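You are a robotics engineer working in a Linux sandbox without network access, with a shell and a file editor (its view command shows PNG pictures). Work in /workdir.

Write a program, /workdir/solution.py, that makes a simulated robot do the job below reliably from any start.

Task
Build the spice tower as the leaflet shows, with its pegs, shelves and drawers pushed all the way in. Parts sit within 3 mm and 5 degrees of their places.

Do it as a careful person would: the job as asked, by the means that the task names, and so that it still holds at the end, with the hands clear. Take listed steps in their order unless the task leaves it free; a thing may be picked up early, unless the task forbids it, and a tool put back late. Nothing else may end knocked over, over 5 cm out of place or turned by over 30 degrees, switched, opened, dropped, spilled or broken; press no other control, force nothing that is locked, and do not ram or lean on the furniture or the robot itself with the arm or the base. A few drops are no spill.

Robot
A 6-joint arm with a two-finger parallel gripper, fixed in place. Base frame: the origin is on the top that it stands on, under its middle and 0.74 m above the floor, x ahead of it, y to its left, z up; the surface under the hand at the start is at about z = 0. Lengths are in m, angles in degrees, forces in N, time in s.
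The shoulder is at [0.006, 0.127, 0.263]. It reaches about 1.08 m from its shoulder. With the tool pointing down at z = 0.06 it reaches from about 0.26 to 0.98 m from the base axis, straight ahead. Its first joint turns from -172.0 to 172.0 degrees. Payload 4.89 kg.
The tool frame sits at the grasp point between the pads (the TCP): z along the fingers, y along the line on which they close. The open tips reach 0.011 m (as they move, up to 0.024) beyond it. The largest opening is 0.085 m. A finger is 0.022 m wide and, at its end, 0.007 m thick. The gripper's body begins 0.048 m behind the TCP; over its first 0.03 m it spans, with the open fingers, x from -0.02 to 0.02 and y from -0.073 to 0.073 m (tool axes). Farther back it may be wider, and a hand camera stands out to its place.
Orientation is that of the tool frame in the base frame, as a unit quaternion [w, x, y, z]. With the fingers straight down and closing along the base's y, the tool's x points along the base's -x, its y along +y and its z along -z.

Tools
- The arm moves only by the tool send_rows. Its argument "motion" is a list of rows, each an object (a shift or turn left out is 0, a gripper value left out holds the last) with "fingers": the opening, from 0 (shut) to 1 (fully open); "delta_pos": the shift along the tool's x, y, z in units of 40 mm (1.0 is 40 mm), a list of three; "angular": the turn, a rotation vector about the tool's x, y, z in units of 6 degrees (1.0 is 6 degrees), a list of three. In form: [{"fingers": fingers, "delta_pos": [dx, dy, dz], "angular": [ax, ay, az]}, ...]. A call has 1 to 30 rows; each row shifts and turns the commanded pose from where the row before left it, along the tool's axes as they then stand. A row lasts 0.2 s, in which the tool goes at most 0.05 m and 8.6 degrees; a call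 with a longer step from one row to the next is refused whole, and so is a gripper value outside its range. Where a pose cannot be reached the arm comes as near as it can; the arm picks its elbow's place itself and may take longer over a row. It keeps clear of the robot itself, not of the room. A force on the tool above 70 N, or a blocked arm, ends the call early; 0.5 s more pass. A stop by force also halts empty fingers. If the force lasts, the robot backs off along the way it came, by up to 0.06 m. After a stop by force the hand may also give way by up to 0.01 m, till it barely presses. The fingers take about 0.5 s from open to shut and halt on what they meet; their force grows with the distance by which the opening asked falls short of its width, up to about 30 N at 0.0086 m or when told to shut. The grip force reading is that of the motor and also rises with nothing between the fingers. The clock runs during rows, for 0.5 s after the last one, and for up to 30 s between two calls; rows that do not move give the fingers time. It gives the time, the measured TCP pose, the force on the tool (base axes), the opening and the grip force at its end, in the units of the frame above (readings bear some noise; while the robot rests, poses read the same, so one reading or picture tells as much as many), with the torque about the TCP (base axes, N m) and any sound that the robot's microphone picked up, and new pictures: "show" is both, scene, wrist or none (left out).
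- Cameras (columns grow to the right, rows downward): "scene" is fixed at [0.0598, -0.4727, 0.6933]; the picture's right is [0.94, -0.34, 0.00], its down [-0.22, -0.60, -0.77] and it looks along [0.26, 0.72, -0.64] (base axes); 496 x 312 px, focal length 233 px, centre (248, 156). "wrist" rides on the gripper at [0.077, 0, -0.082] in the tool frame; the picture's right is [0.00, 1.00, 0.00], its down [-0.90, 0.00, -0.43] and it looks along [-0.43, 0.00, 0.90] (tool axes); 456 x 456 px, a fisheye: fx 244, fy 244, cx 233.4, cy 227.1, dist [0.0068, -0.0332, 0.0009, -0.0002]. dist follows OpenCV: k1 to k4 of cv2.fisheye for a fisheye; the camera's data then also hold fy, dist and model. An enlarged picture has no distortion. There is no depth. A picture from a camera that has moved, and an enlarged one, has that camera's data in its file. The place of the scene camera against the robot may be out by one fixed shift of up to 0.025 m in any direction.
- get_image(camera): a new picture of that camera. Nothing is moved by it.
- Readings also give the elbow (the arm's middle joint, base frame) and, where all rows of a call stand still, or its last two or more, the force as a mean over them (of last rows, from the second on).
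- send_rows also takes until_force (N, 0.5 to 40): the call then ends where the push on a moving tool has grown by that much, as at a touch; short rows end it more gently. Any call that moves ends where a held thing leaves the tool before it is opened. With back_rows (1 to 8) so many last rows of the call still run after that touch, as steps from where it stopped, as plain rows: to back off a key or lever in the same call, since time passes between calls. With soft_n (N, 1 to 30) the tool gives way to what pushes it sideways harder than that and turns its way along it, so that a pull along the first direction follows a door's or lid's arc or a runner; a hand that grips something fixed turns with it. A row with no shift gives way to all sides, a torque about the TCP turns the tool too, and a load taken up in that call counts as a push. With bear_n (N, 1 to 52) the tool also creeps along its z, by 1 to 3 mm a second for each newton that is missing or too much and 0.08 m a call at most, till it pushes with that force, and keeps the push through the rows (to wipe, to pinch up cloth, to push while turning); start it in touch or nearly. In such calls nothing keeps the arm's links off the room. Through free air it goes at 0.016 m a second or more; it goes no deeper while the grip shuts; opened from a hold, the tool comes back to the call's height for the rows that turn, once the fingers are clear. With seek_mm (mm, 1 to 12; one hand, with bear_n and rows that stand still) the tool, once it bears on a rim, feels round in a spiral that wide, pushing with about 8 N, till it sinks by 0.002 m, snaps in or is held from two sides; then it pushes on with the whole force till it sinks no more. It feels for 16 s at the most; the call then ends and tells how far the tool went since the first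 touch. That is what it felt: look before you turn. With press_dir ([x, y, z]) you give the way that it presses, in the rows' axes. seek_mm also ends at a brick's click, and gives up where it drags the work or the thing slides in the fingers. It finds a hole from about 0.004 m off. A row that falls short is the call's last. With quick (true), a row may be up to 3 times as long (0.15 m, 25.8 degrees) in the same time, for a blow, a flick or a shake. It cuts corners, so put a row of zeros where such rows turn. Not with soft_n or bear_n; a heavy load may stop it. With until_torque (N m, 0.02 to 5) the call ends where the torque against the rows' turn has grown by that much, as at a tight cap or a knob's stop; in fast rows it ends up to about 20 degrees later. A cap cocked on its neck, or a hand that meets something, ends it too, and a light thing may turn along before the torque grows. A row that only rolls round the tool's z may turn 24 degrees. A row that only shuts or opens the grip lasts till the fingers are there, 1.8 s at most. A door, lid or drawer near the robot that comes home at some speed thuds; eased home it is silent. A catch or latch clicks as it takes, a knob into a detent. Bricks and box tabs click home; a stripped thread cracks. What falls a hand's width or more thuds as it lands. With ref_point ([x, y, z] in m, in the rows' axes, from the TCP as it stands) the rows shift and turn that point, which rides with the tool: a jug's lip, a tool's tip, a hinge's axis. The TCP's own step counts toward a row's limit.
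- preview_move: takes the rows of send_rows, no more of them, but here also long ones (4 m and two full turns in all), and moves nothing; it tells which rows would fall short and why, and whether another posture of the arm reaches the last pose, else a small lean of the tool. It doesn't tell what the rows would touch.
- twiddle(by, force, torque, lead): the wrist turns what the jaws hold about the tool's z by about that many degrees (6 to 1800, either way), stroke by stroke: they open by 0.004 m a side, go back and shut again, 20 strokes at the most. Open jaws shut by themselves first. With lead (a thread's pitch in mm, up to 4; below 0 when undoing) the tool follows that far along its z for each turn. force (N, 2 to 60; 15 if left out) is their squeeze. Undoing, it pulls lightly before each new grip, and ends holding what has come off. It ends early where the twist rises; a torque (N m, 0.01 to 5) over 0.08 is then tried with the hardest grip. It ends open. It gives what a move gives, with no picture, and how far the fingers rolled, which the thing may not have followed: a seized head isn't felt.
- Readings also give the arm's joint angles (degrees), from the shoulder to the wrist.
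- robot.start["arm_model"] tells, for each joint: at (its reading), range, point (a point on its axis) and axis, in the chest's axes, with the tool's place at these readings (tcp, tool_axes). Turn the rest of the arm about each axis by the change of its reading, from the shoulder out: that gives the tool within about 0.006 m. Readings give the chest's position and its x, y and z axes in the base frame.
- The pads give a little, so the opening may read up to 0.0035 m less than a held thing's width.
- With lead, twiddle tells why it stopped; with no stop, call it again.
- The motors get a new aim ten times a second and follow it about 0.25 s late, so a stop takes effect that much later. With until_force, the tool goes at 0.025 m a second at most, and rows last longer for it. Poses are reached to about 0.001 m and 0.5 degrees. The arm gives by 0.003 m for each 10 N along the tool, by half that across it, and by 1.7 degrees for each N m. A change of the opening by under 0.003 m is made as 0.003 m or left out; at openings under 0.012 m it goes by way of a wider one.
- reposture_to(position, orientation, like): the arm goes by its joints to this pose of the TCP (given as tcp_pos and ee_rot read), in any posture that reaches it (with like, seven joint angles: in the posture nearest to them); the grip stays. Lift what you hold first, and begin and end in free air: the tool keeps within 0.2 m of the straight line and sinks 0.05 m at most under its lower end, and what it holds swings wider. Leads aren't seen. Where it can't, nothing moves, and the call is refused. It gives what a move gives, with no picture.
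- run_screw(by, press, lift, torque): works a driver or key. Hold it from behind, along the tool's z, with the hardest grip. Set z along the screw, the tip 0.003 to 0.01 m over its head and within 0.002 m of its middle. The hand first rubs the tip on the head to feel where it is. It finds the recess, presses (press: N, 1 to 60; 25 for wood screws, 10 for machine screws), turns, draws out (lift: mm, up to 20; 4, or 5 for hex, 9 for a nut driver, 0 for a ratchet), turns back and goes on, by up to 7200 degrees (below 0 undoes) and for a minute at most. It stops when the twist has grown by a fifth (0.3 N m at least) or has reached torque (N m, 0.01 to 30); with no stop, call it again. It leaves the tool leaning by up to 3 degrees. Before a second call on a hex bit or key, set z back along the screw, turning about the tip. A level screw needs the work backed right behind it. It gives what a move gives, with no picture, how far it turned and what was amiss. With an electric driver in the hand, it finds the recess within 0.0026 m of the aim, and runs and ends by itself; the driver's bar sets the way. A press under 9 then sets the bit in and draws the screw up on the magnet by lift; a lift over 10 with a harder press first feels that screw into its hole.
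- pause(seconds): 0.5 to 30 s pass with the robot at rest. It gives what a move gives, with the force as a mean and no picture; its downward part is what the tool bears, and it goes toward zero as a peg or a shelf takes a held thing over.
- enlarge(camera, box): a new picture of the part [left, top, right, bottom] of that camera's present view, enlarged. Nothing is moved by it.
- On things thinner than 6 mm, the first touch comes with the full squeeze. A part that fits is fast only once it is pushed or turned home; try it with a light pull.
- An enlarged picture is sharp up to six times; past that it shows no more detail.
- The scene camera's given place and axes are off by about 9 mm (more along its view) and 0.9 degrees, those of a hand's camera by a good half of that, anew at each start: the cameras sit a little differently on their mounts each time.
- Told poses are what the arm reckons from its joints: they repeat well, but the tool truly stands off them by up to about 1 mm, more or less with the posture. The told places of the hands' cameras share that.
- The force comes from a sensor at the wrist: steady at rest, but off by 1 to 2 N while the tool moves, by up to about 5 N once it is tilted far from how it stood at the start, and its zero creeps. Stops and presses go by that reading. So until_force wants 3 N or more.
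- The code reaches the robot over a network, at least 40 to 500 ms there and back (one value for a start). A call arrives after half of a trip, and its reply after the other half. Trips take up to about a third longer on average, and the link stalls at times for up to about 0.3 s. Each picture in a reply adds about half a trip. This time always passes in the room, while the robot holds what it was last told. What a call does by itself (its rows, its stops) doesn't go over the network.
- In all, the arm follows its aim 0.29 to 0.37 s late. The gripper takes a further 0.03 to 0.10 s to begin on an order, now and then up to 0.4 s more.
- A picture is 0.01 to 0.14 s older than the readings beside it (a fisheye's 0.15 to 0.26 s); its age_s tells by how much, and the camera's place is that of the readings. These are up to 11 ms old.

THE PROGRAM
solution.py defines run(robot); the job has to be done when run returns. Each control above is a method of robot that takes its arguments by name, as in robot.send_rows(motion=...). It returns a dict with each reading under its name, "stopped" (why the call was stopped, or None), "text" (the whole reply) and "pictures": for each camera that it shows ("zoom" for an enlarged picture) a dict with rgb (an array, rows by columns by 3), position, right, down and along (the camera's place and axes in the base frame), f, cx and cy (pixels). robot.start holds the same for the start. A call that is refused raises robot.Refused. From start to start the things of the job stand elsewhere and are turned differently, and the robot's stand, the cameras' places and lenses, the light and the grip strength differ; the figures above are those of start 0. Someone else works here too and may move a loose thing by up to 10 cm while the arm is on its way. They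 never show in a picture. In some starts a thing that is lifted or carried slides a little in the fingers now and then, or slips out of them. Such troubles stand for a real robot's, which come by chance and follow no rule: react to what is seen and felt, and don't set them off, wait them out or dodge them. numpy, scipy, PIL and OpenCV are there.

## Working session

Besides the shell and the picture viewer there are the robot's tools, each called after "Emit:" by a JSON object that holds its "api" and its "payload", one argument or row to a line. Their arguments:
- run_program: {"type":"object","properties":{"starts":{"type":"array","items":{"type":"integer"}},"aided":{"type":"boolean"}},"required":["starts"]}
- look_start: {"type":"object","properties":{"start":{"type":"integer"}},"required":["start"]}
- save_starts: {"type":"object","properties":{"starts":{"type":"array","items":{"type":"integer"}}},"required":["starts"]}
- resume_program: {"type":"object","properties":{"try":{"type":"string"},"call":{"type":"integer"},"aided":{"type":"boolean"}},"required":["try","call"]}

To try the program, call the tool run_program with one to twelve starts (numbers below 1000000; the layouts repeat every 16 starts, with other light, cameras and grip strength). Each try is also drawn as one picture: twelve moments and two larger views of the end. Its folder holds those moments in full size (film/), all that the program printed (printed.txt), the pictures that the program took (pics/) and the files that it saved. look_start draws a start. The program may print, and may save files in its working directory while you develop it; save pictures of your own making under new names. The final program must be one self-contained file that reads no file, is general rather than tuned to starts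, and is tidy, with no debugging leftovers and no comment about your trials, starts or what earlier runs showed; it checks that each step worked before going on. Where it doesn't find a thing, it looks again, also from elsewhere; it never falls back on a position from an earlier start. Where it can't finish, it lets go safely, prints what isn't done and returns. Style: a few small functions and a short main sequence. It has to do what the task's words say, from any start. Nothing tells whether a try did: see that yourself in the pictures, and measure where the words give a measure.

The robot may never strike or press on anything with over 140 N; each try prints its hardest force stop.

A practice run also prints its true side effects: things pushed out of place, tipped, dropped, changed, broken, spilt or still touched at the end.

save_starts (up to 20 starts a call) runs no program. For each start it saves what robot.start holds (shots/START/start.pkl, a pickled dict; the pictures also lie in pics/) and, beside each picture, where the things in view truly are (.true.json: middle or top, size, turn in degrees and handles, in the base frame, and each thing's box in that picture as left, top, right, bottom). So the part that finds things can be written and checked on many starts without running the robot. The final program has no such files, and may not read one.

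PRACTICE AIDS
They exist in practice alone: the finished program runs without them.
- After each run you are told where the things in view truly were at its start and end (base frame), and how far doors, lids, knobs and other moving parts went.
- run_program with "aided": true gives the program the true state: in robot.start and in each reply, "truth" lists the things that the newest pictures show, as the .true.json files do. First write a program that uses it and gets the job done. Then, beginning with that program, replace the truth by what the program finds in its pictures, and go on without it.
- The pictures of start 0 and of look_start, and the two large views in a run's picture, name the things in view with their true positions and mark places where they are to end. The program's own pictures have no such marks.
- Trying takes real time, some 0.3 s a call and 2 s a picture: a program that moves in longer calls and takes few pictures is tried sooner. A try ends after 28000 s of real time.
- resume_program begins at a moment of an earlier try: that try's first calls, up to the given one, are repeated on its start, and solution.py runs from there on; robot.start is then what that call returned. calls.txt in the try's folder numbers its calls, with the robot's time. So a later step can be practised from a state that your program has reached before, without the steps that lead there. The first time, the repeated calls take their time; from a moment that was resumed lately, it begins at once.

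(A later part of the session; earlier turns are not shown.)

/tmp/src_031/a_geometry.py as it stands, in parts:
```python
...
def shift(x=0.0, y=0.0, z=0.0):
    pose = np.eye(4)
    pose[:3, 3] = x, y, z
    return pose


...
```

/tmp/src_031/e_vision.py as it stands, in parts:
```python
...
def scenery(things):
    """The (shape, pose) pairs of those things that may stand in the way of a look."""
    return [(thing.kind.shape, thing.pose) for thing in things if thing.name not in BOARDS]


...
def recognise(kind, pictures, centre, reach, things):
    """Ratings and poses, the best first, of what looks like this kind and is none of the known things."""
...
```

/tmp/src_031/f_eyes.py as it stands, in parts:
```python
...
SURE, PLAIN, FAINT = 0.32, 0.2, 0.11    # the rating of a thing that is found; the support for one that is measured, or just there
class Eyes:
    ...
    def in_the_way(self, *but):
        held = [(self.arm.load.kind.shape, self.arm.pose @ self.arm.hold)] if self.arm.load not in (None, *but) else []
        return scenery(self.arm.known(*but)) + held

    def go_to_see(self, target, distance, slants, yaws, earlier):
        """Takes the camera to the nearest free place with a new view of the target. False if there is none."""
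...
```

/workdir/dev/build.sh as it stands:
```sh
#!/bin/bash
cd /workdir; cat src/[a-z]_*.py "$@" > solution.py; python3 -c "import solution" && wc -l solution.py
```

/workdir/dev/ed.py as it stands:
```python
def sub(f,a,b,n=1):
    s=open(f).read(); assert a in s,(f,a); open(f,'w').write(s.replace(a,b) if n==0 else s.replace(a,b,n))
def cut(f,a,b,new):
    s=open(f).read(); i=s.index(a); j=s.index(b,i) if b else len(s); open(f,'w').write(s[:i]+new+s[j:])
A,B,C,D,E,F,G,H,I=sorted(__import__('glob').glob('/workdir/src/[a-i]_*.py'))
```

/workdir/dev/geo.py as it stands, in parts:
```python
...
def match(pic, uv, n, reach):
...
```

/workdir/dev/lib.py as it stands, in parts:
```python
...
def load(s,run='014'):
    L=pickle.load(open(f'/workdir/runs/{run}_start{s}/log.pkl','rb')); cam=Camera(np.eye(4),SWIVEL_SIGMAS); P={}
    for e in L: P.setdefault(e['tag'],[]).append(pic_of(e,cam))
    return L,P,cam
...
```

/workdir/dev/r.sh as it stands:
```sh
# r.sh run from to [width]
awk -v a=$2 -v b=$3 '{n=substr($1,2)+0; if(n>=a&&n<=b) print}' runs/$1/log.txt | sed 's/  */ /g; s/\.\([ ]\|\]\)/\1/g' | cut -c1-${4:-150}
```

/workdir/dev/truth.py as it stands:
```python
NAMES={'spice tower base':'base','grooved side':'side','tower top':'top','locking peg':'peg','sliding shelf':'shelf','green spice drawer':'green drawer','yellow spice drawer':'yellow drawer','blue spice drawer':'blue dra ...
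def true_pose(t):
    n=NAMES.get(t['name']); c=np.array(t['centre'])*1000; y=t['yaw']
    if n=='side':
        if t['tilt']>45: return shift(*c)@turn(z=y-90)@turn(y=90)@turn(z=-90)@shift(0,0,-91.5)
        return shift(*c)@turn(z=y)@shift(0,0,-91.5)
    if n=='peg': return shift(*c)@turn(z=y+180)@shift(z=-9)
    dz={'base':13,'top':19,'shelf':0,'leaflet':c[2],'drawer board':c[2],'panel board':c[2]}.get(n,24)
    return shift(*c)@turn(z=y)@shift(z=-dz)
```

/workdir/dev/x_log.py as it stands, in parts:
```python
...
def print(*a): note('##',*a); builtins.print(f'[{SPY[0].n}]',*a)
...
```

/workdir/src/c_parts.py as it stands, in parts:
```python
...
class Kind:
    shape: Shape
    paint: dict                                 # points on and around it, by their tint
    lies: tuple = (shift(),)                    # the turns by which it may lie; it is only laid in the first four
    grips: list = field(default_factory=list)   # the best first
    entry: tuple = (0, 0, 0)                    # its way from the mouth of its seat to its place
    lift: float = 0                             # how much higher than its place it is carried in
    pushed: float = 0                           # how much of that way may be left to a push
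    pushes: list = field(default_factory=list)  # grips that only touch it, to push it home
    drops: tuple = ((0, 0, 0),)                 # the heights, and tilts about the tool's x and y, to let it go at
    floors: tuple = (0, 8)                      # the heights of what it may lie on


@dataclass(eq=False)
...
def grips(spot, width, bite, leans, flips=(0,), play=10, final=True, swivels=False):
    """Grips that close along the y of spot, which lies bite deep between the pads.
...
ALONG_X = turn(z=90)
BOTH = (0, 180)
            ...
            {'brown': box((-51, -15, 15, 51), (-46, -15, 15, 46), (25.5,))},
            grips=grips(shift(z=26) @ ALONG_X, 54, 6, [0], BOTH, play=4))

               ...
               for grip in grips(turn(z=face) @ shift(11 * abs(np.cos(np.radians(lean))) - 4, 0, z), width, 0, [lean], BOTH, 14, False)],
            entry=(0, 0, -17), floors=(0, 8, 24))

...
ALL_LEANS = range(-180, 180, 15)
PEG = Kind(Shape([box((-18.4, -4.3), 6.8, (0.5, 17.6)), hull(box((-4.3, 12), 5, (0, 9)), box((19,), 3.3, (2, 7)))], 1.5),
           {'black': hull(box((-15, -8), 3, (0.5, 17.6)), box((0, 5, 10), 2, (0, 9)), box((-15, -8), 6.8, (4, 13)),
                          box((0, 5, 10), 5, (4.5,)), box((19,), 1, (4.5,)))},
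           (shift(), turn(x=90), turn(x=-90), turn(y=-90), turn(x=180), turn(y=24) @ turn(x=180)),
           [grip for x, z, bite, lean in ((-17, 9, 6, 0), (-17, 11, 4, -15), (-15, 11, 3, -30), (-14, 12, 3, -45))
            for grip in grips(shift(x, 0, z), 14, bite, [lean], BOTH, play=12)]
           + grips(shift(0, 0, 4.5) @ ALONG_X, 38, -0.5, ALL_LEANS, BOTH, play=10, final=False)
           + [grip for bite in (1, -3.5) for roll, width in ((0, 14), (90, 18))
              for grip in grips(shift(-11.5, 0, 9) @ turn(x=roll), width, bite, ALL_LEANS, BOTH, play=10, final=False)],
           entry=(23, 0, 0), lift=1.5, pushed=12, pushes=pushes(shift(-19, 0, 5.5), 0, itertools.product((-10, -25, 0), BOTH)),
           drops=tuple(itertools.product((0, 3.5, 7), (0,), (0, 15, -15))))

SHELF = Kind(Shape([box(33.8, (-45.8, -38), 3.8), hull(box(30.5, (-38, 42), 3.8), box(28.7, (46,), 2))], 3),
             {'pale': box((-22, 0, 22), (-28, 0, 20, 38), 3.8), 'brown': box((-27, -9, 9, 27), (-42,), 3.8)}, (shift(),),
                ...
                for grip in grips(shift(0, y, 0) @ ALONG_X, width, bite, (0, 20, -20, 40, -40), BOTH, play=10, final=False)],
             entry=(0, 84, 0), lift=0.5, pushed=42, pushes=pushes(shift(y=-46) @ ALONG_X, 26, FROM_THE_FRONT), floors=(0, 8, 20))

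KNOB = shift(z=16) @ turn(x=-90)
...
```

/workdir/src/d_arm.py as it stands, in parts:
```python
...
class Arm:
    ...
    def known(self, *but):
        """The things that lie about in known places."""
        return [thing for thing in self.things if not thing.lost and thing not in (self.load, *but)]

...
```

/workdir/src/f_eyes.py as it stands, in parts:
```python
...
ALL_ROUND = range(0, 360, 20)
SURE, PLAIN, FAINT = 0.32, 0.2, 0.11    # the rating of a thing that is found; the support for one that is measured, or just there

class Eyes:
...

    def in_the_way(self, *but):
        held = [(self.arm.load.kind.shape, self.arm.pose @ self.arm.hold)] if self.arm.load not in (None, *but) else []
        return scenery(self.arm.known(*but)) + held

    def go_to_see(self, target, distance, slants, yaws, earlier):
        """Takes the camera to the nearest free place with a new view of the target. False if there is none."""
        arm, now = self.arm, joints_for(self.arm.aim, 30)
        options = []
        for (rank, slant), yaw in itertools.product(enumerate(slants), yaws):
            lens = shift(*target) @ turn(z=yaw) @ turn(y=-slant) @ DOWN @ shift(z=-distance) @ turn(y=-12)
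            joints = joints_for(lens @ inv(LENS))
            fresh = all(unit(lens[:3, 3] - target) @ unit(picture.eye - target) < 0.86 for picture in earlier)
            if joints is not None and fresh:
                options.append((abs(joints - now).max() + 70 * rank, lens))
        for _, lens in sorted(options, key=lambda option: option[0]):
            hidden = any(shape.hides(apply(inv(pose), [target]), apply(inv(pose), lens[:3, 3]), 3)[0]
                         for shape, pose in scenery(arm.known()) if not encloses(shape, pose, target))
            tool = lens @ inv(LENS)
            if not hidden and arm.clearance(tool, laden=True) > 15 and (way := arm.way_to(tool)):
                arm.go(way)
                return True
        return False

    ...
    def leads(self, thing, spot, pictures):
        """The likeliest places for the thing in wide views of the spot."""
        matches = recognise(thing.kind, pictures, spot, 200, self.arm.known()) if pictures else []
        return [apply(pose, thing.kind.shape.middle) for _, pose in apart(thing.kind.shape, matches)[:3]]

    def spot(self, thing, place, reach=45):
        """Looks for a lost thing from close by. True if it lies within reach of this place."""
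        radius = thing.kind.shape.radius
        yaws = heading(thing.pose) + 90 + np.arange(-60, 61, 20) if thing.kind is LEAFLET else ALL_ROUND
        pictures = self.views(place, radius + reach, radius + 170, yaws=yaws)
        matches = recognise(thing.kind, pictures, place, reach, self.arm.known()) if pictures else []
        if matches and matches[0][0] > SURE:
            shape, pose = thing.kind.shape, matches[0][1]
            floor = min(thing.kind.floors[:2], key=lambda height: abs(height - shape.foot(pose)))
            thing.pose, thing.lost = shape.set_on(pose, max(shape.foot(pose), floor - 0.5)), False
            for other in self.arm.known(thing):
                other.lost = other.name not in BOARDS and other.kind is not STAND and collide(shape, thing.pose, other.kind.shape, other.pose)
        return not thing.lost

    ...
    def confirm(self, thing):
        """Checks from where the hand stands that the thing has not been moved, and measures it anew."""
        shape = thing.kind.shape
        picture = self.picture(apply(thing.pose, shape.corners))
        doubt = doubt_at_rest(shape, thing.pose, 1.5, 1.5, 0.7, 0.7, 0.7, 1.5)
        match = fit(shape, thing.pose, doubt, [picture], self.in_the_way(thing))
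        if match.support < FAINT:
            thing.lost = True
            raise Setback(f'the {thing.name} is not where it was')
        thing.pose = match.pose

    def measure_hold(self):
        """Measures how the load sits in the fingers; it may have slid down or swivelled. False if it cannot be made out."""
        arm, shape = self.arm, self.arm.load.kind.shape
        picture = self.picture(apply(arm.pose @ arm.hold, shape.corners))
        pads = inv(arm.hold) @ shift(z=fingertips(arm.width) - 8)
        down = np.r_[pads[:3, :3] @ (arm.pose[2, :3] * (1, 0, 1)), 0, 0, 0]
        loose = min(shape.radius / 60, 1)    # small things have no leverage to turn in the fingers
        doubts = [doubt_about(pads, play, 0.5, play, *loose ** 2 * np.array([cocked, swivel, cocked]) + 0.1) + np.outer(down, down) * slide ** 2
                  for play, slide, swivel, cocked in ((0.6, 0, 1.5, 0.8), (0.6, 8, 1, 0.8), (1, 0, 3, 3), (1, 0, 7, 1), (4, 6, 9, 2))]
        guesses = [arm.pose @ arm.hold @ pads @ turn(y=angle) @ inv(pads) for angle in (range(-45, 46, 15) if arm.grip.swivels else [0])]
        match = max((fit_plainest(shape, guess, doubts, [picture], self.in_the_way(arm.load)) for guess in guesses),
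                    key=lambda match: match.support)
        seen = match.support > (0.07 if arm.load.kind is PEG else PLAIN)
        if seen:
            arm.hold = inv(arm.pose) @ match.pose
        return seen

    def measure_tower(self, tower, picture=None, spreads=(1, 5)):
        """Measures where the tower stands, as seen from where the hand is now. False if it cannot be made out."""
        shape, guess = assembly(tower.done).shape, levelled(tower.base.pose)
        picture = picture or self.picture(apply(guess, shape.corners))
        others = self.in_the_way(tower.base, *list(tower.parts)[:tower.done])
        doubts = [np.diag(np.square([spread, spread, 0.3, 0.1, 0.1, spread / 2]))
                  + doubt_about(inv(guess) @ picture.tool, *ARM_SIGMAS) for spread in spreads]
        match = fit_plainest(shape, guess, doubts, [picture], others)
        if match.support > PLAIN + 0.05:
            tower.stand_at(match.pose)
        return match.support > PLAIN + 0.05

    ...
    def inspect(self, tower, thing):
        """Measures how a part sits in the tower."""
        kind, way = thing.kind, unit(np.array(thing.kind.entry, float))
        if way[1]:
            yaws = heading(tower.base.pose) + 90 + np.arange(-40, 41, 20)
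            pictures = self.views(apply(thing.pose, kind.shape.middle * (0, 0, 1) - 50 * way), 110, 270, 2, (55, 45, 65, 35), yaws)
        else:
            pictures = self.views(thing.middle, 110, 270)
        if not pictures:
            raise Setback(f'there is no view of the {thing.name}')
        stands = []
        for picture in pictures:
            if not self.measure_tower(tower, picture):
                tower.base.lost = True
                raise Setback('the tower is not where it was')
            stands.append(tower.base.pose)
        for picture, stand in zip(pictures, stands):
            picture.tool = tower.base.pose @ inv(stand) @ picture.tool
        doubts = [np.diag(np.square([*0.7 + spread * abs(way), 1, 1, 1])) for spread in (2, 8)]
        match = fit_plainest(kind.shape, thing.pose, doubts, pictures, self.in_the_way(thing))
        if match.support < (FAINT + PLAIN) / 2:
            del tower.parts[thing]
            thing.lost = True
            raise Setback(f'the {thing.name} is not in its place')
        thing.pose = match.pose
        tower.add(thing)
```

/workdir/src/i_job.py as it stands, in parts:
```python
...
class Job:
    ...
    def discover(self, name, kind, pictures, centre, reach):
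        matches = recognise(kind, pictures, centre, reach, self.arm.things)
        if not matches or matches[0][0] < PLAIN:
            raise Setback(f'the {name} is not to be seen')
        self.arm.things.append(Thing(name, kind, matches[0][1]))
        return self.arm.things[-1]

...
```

View /workdir/view/a.png

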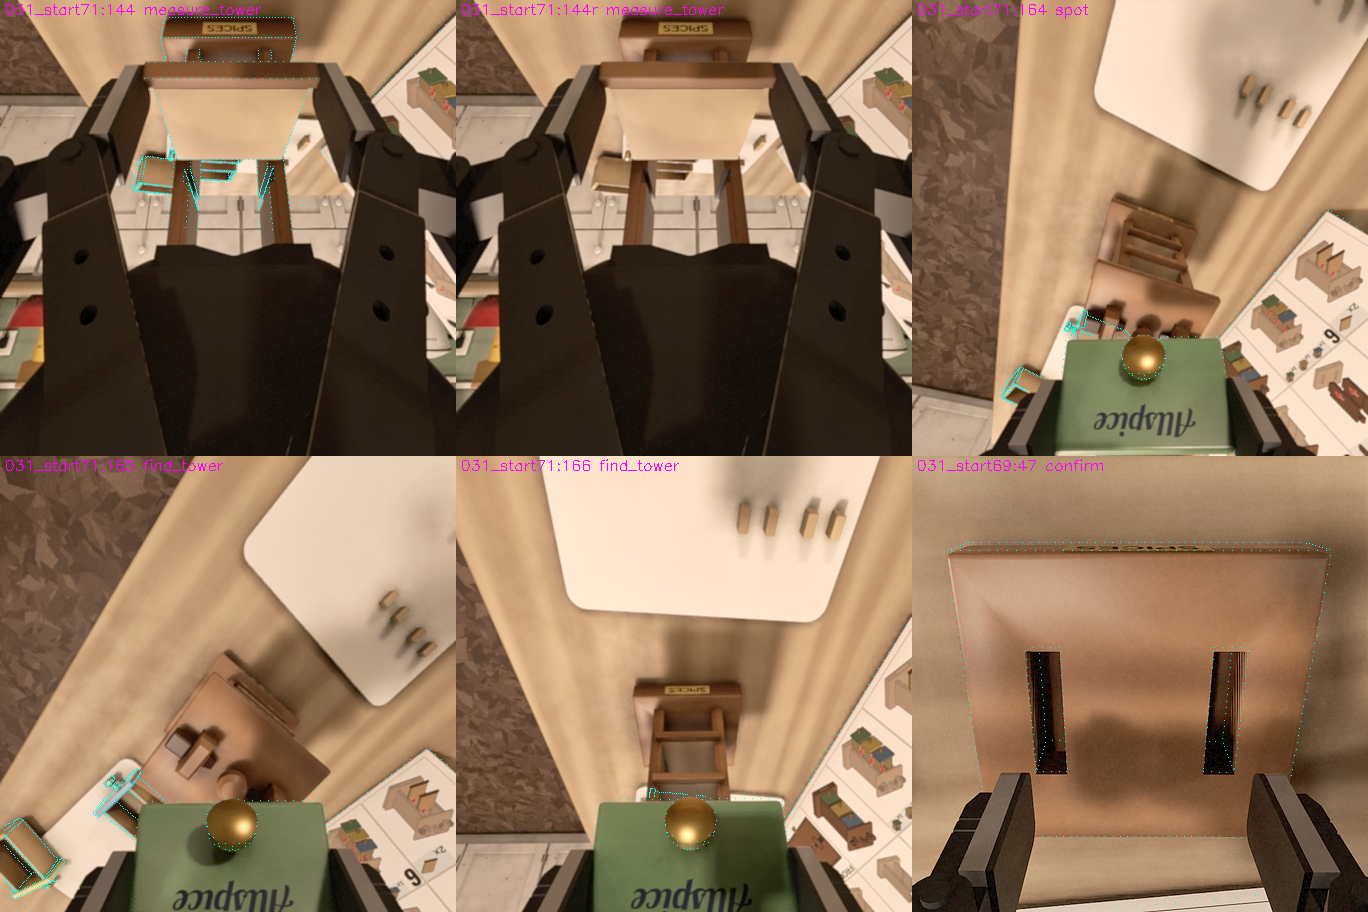

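```bash
cd /workdir && python3 - <<'EOF'
import glob,re,numpy as np
good=[];bad=[]
for f in sorted(glob.glob('runs/02[2-9]_*/log.txt')+glob.glob('runs/03*/log.txt')):
    for l in open(f):
        m=re.search(r' tower \[([^\]]*)\].*err\[([^\]]*)\]',l)
        if m and m.group(1):
            s=[float(x) for x in m.group(1).split(',')]; e=np.array(m.group(2).split(),float)
            if np.linalg.norm(e[:2])>3.5: bad.append((f[5:-8],l.split()[1],[round(x,2) for x in s],e[:2].tolist()))
            else: good.append(max(s))
good=np.array(good); print(len(good),np.sort(good)[:40].round())
for b in bad: print(*b)
EOF
```

```text
2054 [ 5.  9. 19. 19. 20. 21. 22. 22. 22. 22. 22. 23. 23. 24. 25. 25. 25. 25.
 25. 25. 25. 25. 25. 25. 26. 26. 26. 27. 27. 27. 27. 27. 27. 27. 27. 28.
 28. 28. 28. 28.]
023_start0 p150 [-3.78, 6.24] [-37.8, -13.9]
023_start0 p202 [34.04, 37.04] [-2.9, -3.0]
023_start0 p211 [33.03, 37.03] [-3.1, -3.2]
024_start51 p57 [0.52, 7.56] [-5.8, 77.2]
024_start57 p138 [27.04, 37.04] [0.2, -4.6]
028_start1025 p151 [29.04, 35.04] [0.4, -4.1]
028_start1051 p92 [42.25, 42.25] [0.3, -3.5]
028_start3 p78 [19.15, 35.14] [-2.2, 8.1]
028_start9 p139 [32.04, 36.05] [1.9, -6.7]
028_start9 p141 [34.17, 34.17] [0.8, -4.0]
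028_start9 p142 [36.05, 41.05] [1.5, -4.0]
031_start1025 p130 [31.04, 35.04] [-1.2, -5.0]
031_start67 p63 [4.49, 5.5] [-99.1, 7.9]
031_start68 p141 [29.05, 38.05] [-5.0, -0.8]
```

```bash
cd /workdir && python3 - <<'EOF'
import glob,re,collections
C=collections.defaultdict(lambda:collections.Counter())
for f in sorted(glob.glob('runs/02[4-9]_*/log.txt')+glob.glob('runs/03*/log.txt')):
    cur=None
    for l in open(f):
        m=re.search(r'\] take (\w+)(?: drawer)? (\d+)',l)
        if m: cur=(m.group(1) if m.group(1) not in('blue','green','yellow') else 'drawer',int(m.group(2))); continue
        if cur and ' hold ' in l: C[cur]['ok']+=1; cur=None
        if cur and 'Setback' in l:
            k=re.search(r'(missed|met|not where|slipped|come up|no clear|stopped)',l); C[cur][(k.group(1) if k else l[-30:])+('' if not k or k.group(1) in('not where',) else '@'+f[5:-8].replace('start',''))]+=1; cur=None
for k in sorted(C): print(*k,dict(C[k]))
EOF
```

```text
base 0 {'ok': 33, 'slipped@024_49': 1, 'not where': 1, 'slipped@031_65': 1, 'met@031_69': 1}
drawer 0 {'ok': 51, 'not where': 1}
drawer 1 {'ok': 41}
drawer 2 {'ok': 18, 'not where': 2}
drawer 3 {'ok': 1}
drawer 4 {'ok': 1}
drawer 6 {'not where': 1, 'ok': 2}
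drawer 10 {'ok': 1}
drawer 12 {'ok': 1}
drawer 14 {'ok': 3}
drawer 16 {'ok': 2}
drawer 21 {'ok': 2}
drawer 26 {'ok': 2}
drawer 28 {'not where': 1, 'ok': 1}
drawer 60 {'ok': 1}
leaflet 0 {'ok': 24}
peg 0 {'ok': 73, 'not where': 4}
peg 1 {'ok': 5}
peg 2 {'ok': 2}
peg 12 {'missed@031_68': 1}
peg 25 {'slipped@024_62': 1}
peg 30 {'ok': 3}
peg 31 {'ok': 1}
peg 32 {'ok': 1, 'not where': 2, 'missed@031_71': 1}
peg 33 {'missed@031_71': 1}
peg 41 {'ok': 12}
peg 49 {'ok': 1}
peg 82 {'ok': 1}
peg 83 {'not where': 1}
peg 85 {'ok': 1}
peg 95 {'ok': 1}
peg 104 {'ok': 3}
peg 174 {'ok': 2}
peg 178 {'ok': 1}
peg 183 {'ok': 1}
shelf 0 {'ok': 5}
shelf 1 {'ok': 51, 'met@028_1021': 2, 'met@028_14': 2}
shelf 2 {'ok': 11, 'met@028_14': 2}
shelf 3 {'ok': 5}
shelf 4 {'ok': 2}
shelf 13 {'ok': 3}
shelf 14 {'ok': 1, 'slipped@028_14': 1}
shelf 23 {'ok': 2}
shelf 24 {'ok': 2}
shelf 33 {'ok': 3}
shelf 34 {'ok': 2}
shelf 43 {'ok': 2}
shelf 44 {'ok': 2}
shelf 53 {'ok': 2}
shelf 54 {'ok': 2}
shelf 63 {'ok': 2}
shelf 64 {'ok': 2}
shelf 73 {'ok': 2}
shelf 74 {'ok': 2}
side 0 {'ok': 52}
side 2 {'ok': 12, 'met@031_66': 4}
side 6 {'ok': 5, 'met@031_66': 2}
side 8 {'met@031_66': 2}
side 16 {'ok': 1}
side 24 {'ok': 1, 'missed@031_66': 2}
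side 25 {'missed@031_66': 2}
top 0 {'ok': 25, 'met@028_59': 2}
top 1 {'ok': 4, 'met@028_59': 2}
top 2 {'met@028_59': 2}
top 4 {'met@028_59': 2}
top 5 {'met@028_59': 2}
top 6 {'ok': 6}
top 7 {'ok': 1}
top 12 {'ok': 1}
top 16 {'ok': 2}
top 20 {'ok': 3}
```

```bash
cd /workdir && python3 - <<'EOF'
exec(open('dev/ed.py').read())
sub(C,"    floors: tuple = (0, 8)                      # the heights of what it may lie on\n","    floors: tuple = (0, 8)                      # the heights of what it may lie on\n    distinct: float = 0.16                      # the support from which it counts as seen in the hand\n")
sub(C,"entry=(0, 0, -17), floors=(0, 8, 24))","entry=(0, 0, -17), floors=(0, 8, 24), distinct=0.2)")
sub(C,"(0, 15, -15))))\n\nSHELF","(0, 15, -15))), distinct=0.06)\n\nSHELF")
sub(C,"FROM_THE_FRONT), floors=(0, 8, 20))","FROM_THE_FRONT),\n             floors=(0, 8, 20), distinct=0.13)")
sub(C,"           + grips(shift(0, 0, 4.5) @ ALONG_X, 38, -0.5, ALL_LEANS, BOTH, play=10, final=False)\n","           + grips(shift(0, 0, 4.5) @ ALONG_X, 38, 2, range(-180, 180, 90), BOTH, play=10, final=False)\n           + grips(shift(0, 0, 4.5) @ ALONG_X, 38, -0.5, [lean for lean in ALL_LEANS if lean % 90], BOTH, play=10, final=False)\n")
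sub(C,"54, 6, [0], BOTH, play=4))","54, 6, [0], BOTH, play=5))")
sub(F,"match.support > (0.07 if arm.load.kind is PEG else PLAIN)","match.support > arm.load.kind.distinct")
sub(F,"SURE, PLAIN, FAINT = 0.32, 0.2, 0.11    # the rating of a thing that is found; the support for one that is measured, or just there",
"SURE, LIKELY = 0.32, 0.2     # the ratings of a thing that is found from close by, and from far off\nPLAIN, FAINT = 0.16, 0.11    # the support for a thing that is measured, or just there")
sub(F,"if match.support > PLAIN + 0.05:","if match.support > PLAIN:")
sub(F,"return match.support > PLAIN + 0.05","return match.support > PLAIN")
sub(F,"(FAINT + PLAIN) / 2","PLAIN")
sub(F,"        if match.support < FAINT:\n","        if match.seen and match.support < FAINT:\n")
sub(I,"matches[0][0] < PLAIN","matches[0][0] < LIKELY")
sub(F,'''        matches = recognise(thing.kind, pictures, spot, 200, self.arm.known()) if pictures else []''','''        matches = recognise(thing.kind, pictures, spot, 200, self.around()) if pictures else []''')
sub(F,'''recognise(thing.kind, pictures, place, reach, self.arm.known())''','''recognise(thing.kind, pictures, place, reach, self.around())''')
cut(F,"    def in_the_way(self, *but):","    def go_to_see(",'''    def around(self, *but):
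        """The things in known places, the load among them."""
        arm = self.arm
        return arm.known(*but) + ([] if arm.load in (None, *but) else [replace(arm.load, pose=arm.pose @ arm.hold)])

''')
import re
s=open(F).read(); s=re.sub(r'self\.in_the_way\(((?:[^()]|\([^()]*\))*)\)',r'scenery(self.around(\1))',s); open(F,'w').write(s)
EOF
grep -n "around\|PLAIN\|in_the_way" src/*.py dev/x_*.py | cut -c1-190; dev/r.sh 031_start9 305 325 170; grep -n "^31[5-9] " runs/031_start9/calls.txt; python3 - <<'EOF'
exec(open('/workdir/dev/lib.py').read())
L=pickle.load(open('/workdir/runs/031_start9/log.pkl','rb'))
for i in range(104,114): print(i,L[i]['tag'],L[i]['T'][:3,3].round(),L[i]['load'],[(np.array(t['centre'])*1000) for t in L[i]['truth'] if 'peg' in t['name']])
EOF
```

```text
src/c_parts.py:15:    paint: dict                                 # points on and around it, by their tint
src/e_vision.py:53:    """How much more of an edge there is within the slack of each pixel than all around."""
src/e_vision.py:180:    """The likeliest change of pose, by trying many at random around the best ones so far."""
src/f_eyes.py:7:PLAIN, FAINT = 0.16, 0.11    # the support for a thing that is measured, or just there
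src/f_eyes.py:33:    def around(self, *but):
src/f_eyes.py:70:        matches = recognise(thing.kind, pictures, spot, 200, self.around()) if pictures else []
src/f_eyes.py:78:        matches = recognise(thing.kind, pictures, place, reach, self.around()) if pictures else []
src/f_eyes.py:88:        """Measures the thing where it was last; if it is gone, searches around there and then all over the work."""
src/f_eyes.py:120:        match = fit(shape, thing.pose, doubt, [picture], scenery(self.around(thing)))
src/f_eyes.py:136:        match = max((fit_plainest(shape, guess, doubts, [picture], scenery(self.around(arm.load))) for guess in guesses),
src/f_eyes.py:147:        others = scenery(self.around(tower.base, *list(tower.parts)[:tower.done]))
src/f_eyes.py:151:        if match.support > PLAIN:
src/f_eyes.py:153:        return match.support > PLAIN
src/f_eyes.py:185:        match = fit_plainest(kind.shape, thing.pose, doubts, pictures, scenery(self.around(thing)))
src/f_eyes.py:186:        if match.support < PLAIN:
[307 p110 t698] tower [44.25, 44.25] [-0.6 -0.4 -0.4 -0.1 0.1 0.1] err[ 1.2 -1.7 -0.8] tilt 0.1/0
[307 p110 t698] tower [40.32, 40.32] [ 0.4 0.2 -0.2 -0 -0 0.1] err[ 1.6 -1.4 -1 ] tilt 0.1/0
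[307 p110 t698] inspect peg [43.44, 43.44] [-0.9 -0.1 -0 -0 -0 -0.2] err[ 1.1 -0.9 -1.1] tilt 0.2/0
[307 p110 t698] STEP 4 peg cpu 175.13
[307 p110 t698] take peg 0
[310 p111 t704] confirm peg [47.47] [-0.3 0.1 -0.1 -0 0 -0 ] err[ 1.4 0.1 -0.7] tilt 0.1/0
[312 p111 t710] ease 0.06 off [ 0.2 -0.2 -0 -0 -0.1 -0.1] F [-0.1 -0.3 -0.2]
[313 p112 t710] confirm peg [49.44] [-0.2 0.1 -0.1 -0 -0 0.1] err[ 1.2 0.1 -0.9] tilt 0.1/0
[316 p113 t713] hold [43.23, 43.23, 43.23, 43.23, 43.23] [ 0 0 0.1 0 0 -0 ] err[ 1 -0.1 -0.9] tilt 0.1/0
[316 p113 t713] insert
[318 p113 t721] stop stopped in row 15: the held thing left the tool; the command None
[318 p113 t721] done w 0.00
[318 p113 t721] ## Setback: the peg slipped out of the fingers.
[318 p113 t721] STEP 4 peg cpu 176.12
[322 p115 t727] spot peg False [0.01] [ 588 -440 9] 
315:315 712.7 s send_rows
316:316 712.8 s enlarge
317:317 717.3 s send_rows
318:318 720.7 s send_rows
319:319 723.1 s send_rows
104 measure_tower [ 374. -454.  229.] peg [array([ 500., -123.,   17.]), array([ 390., -453.,  211.])]
105 measure_hold [ 374. -454.  229.] peg [array([ 500., -123.,   17.]), array([ 390., -453.,  211.])]
106 measure_hold [ 405. -451.  228.] peg [array([ 500., -123.,   17.]), array([ 421., -450.,  211.])]
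107 measure_tower [ 405. -451.  228.] peg [array([ 500., -123.,   17.]), array([ 421., -450.,  211.])]
108 measure_tower [ 350. -454.  227.] None [array([ 500., -123.,   17.]), array([ 441., -449.,  209.])]
109 inspect [ 433. -448.  388.] None [array([ 500., -123.,   17.]), array([ 453., -448.,  209.])]
110 inspect [ 451. -471.  388.] None [array([ 500., -123.,   17.]), array([ 453., -448.,  209.])]
111 confirm [ 486. -131.   95.] None [array([ 500., -123.,   17.]), array([ 453., -448.,  209.])]
112 confirm [ 486. -132.   34.] None [array([ 500., -123.,   17.]), array([ 453., -448.,  209.])]
113 measure_hold [ 486. -131.   59.] peg [array([ 500., -123.,   42.]), array([ 453., -448.,  209.])]
```

```bash
cd /workdir && (timeout 500 python3 dev/t10.py 0 10 0 1 2 3 4 5 6 7 > /tmp/a.txt 2>&1 &) ; timeout 500 python3 dev/t10.py 0 10 8 9 10 11 12 13 14 15; sleep 15; cat /tmp/a.txt; dev/build.sh dev/x_log.py; rm -rf /tmp/src_032; cp -r src /tmp/src_032
```

```text
8 e-pe104 e-pe43 si:G0 si:G6 to:G0 pe:G0 pe:G0 sh:G2 sh:G1 gr:G1 ye:r2G0 bl:G1 44
9 e-pe104 e-pe43 si:G0 si:G6 to:G0 pe:G0 pe:G0 sh:G1 sh:G1 gr:G1 ye:r2G1 bl:G1 40
10 e-pe0 si:G0 si:G8 to:G0 pe:G0 pe:G0 sh:G1 sh:G1 gr:G1 ye:G1 bl:G1 20
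11 si:G0 si:G2 to:G12 pe:G0 pe:G0 sh:G0 sh:r3G2 gr:G1 ye:r2G1 bl:G1 50
12 si:G0 si:G2 to:G10 pe:G0 pe:G0 sh:G1 sh:r3G2 gr:G1 ye:G0 bl:G0 29
13 si:G0 si:G6 to:G0 pe:G0 pe:G0 sh:G1 sh:r33Sr33G2 gr:G1 ye:r2G0 bl:G1 22
14 e-pe174 si:G0 si:G6 to:G0 pe:G0 pe:G0 sh:G1 sh:r13G2 gr:r2G0 ye:r2G0 bl:G1 29
15 e-pe34 si:G0 si:G0 to:G0 pe:G0 pe:G0 sh:G1 sh:G1 gr:r2G0 ye:r6G0 bl:r2G1 29
0 e-pe43 e-pe12 si:G0 si:G6 to:G0 pe:G0 pe:G0 sh:G1 sh:G1 gr:r2G0 ye:G1 bl:r2G0 33
1 e-pe0 si:G17 si:G8 to:G6 pe:G0 pe:G0 sh:G1 sh:G1 gr:G1 ye:G1 bl:G1 20
2 e-pe82 si:G0 si:G2 to:G0 pe:G0 pe:G0 sh:G1 sh:G1 gr:r2G0 ye:r26G0 bl:G1 23
3 e-pe43 e-ye16 si:G0 si:G2 to:G0 pe:G0 pe:G0 sh:G1 sh:G1 gr:r2G0 ye:G1 bl:G1 23
4 e-pe12 si:G0 si:G2 to:G0 pe:G0 pe:G0 sh:G2 sh:G1 gr:r2G0 ye:r8G0 bl:G1 22
5 si:G0 si:G2 to:G0 pe:G0 pe:G1 sh:G2 sh:G0 gr:G1 ye:r2G0 bl:G1 19
6 e-pe12 si:G0 si:G2 to:G0 pe:G0 pe:G0 sh:G1 sh:G1 gr:r2G0 ye:G0 bl:r2G1 25
7 e-pe12 si:G0 si:G6 to:G0 pe:G0 pe:G0 sh:G1 sh:G1 gr:r2G0 ye:r14G0 bl:G1 24
1941 solution.py
```

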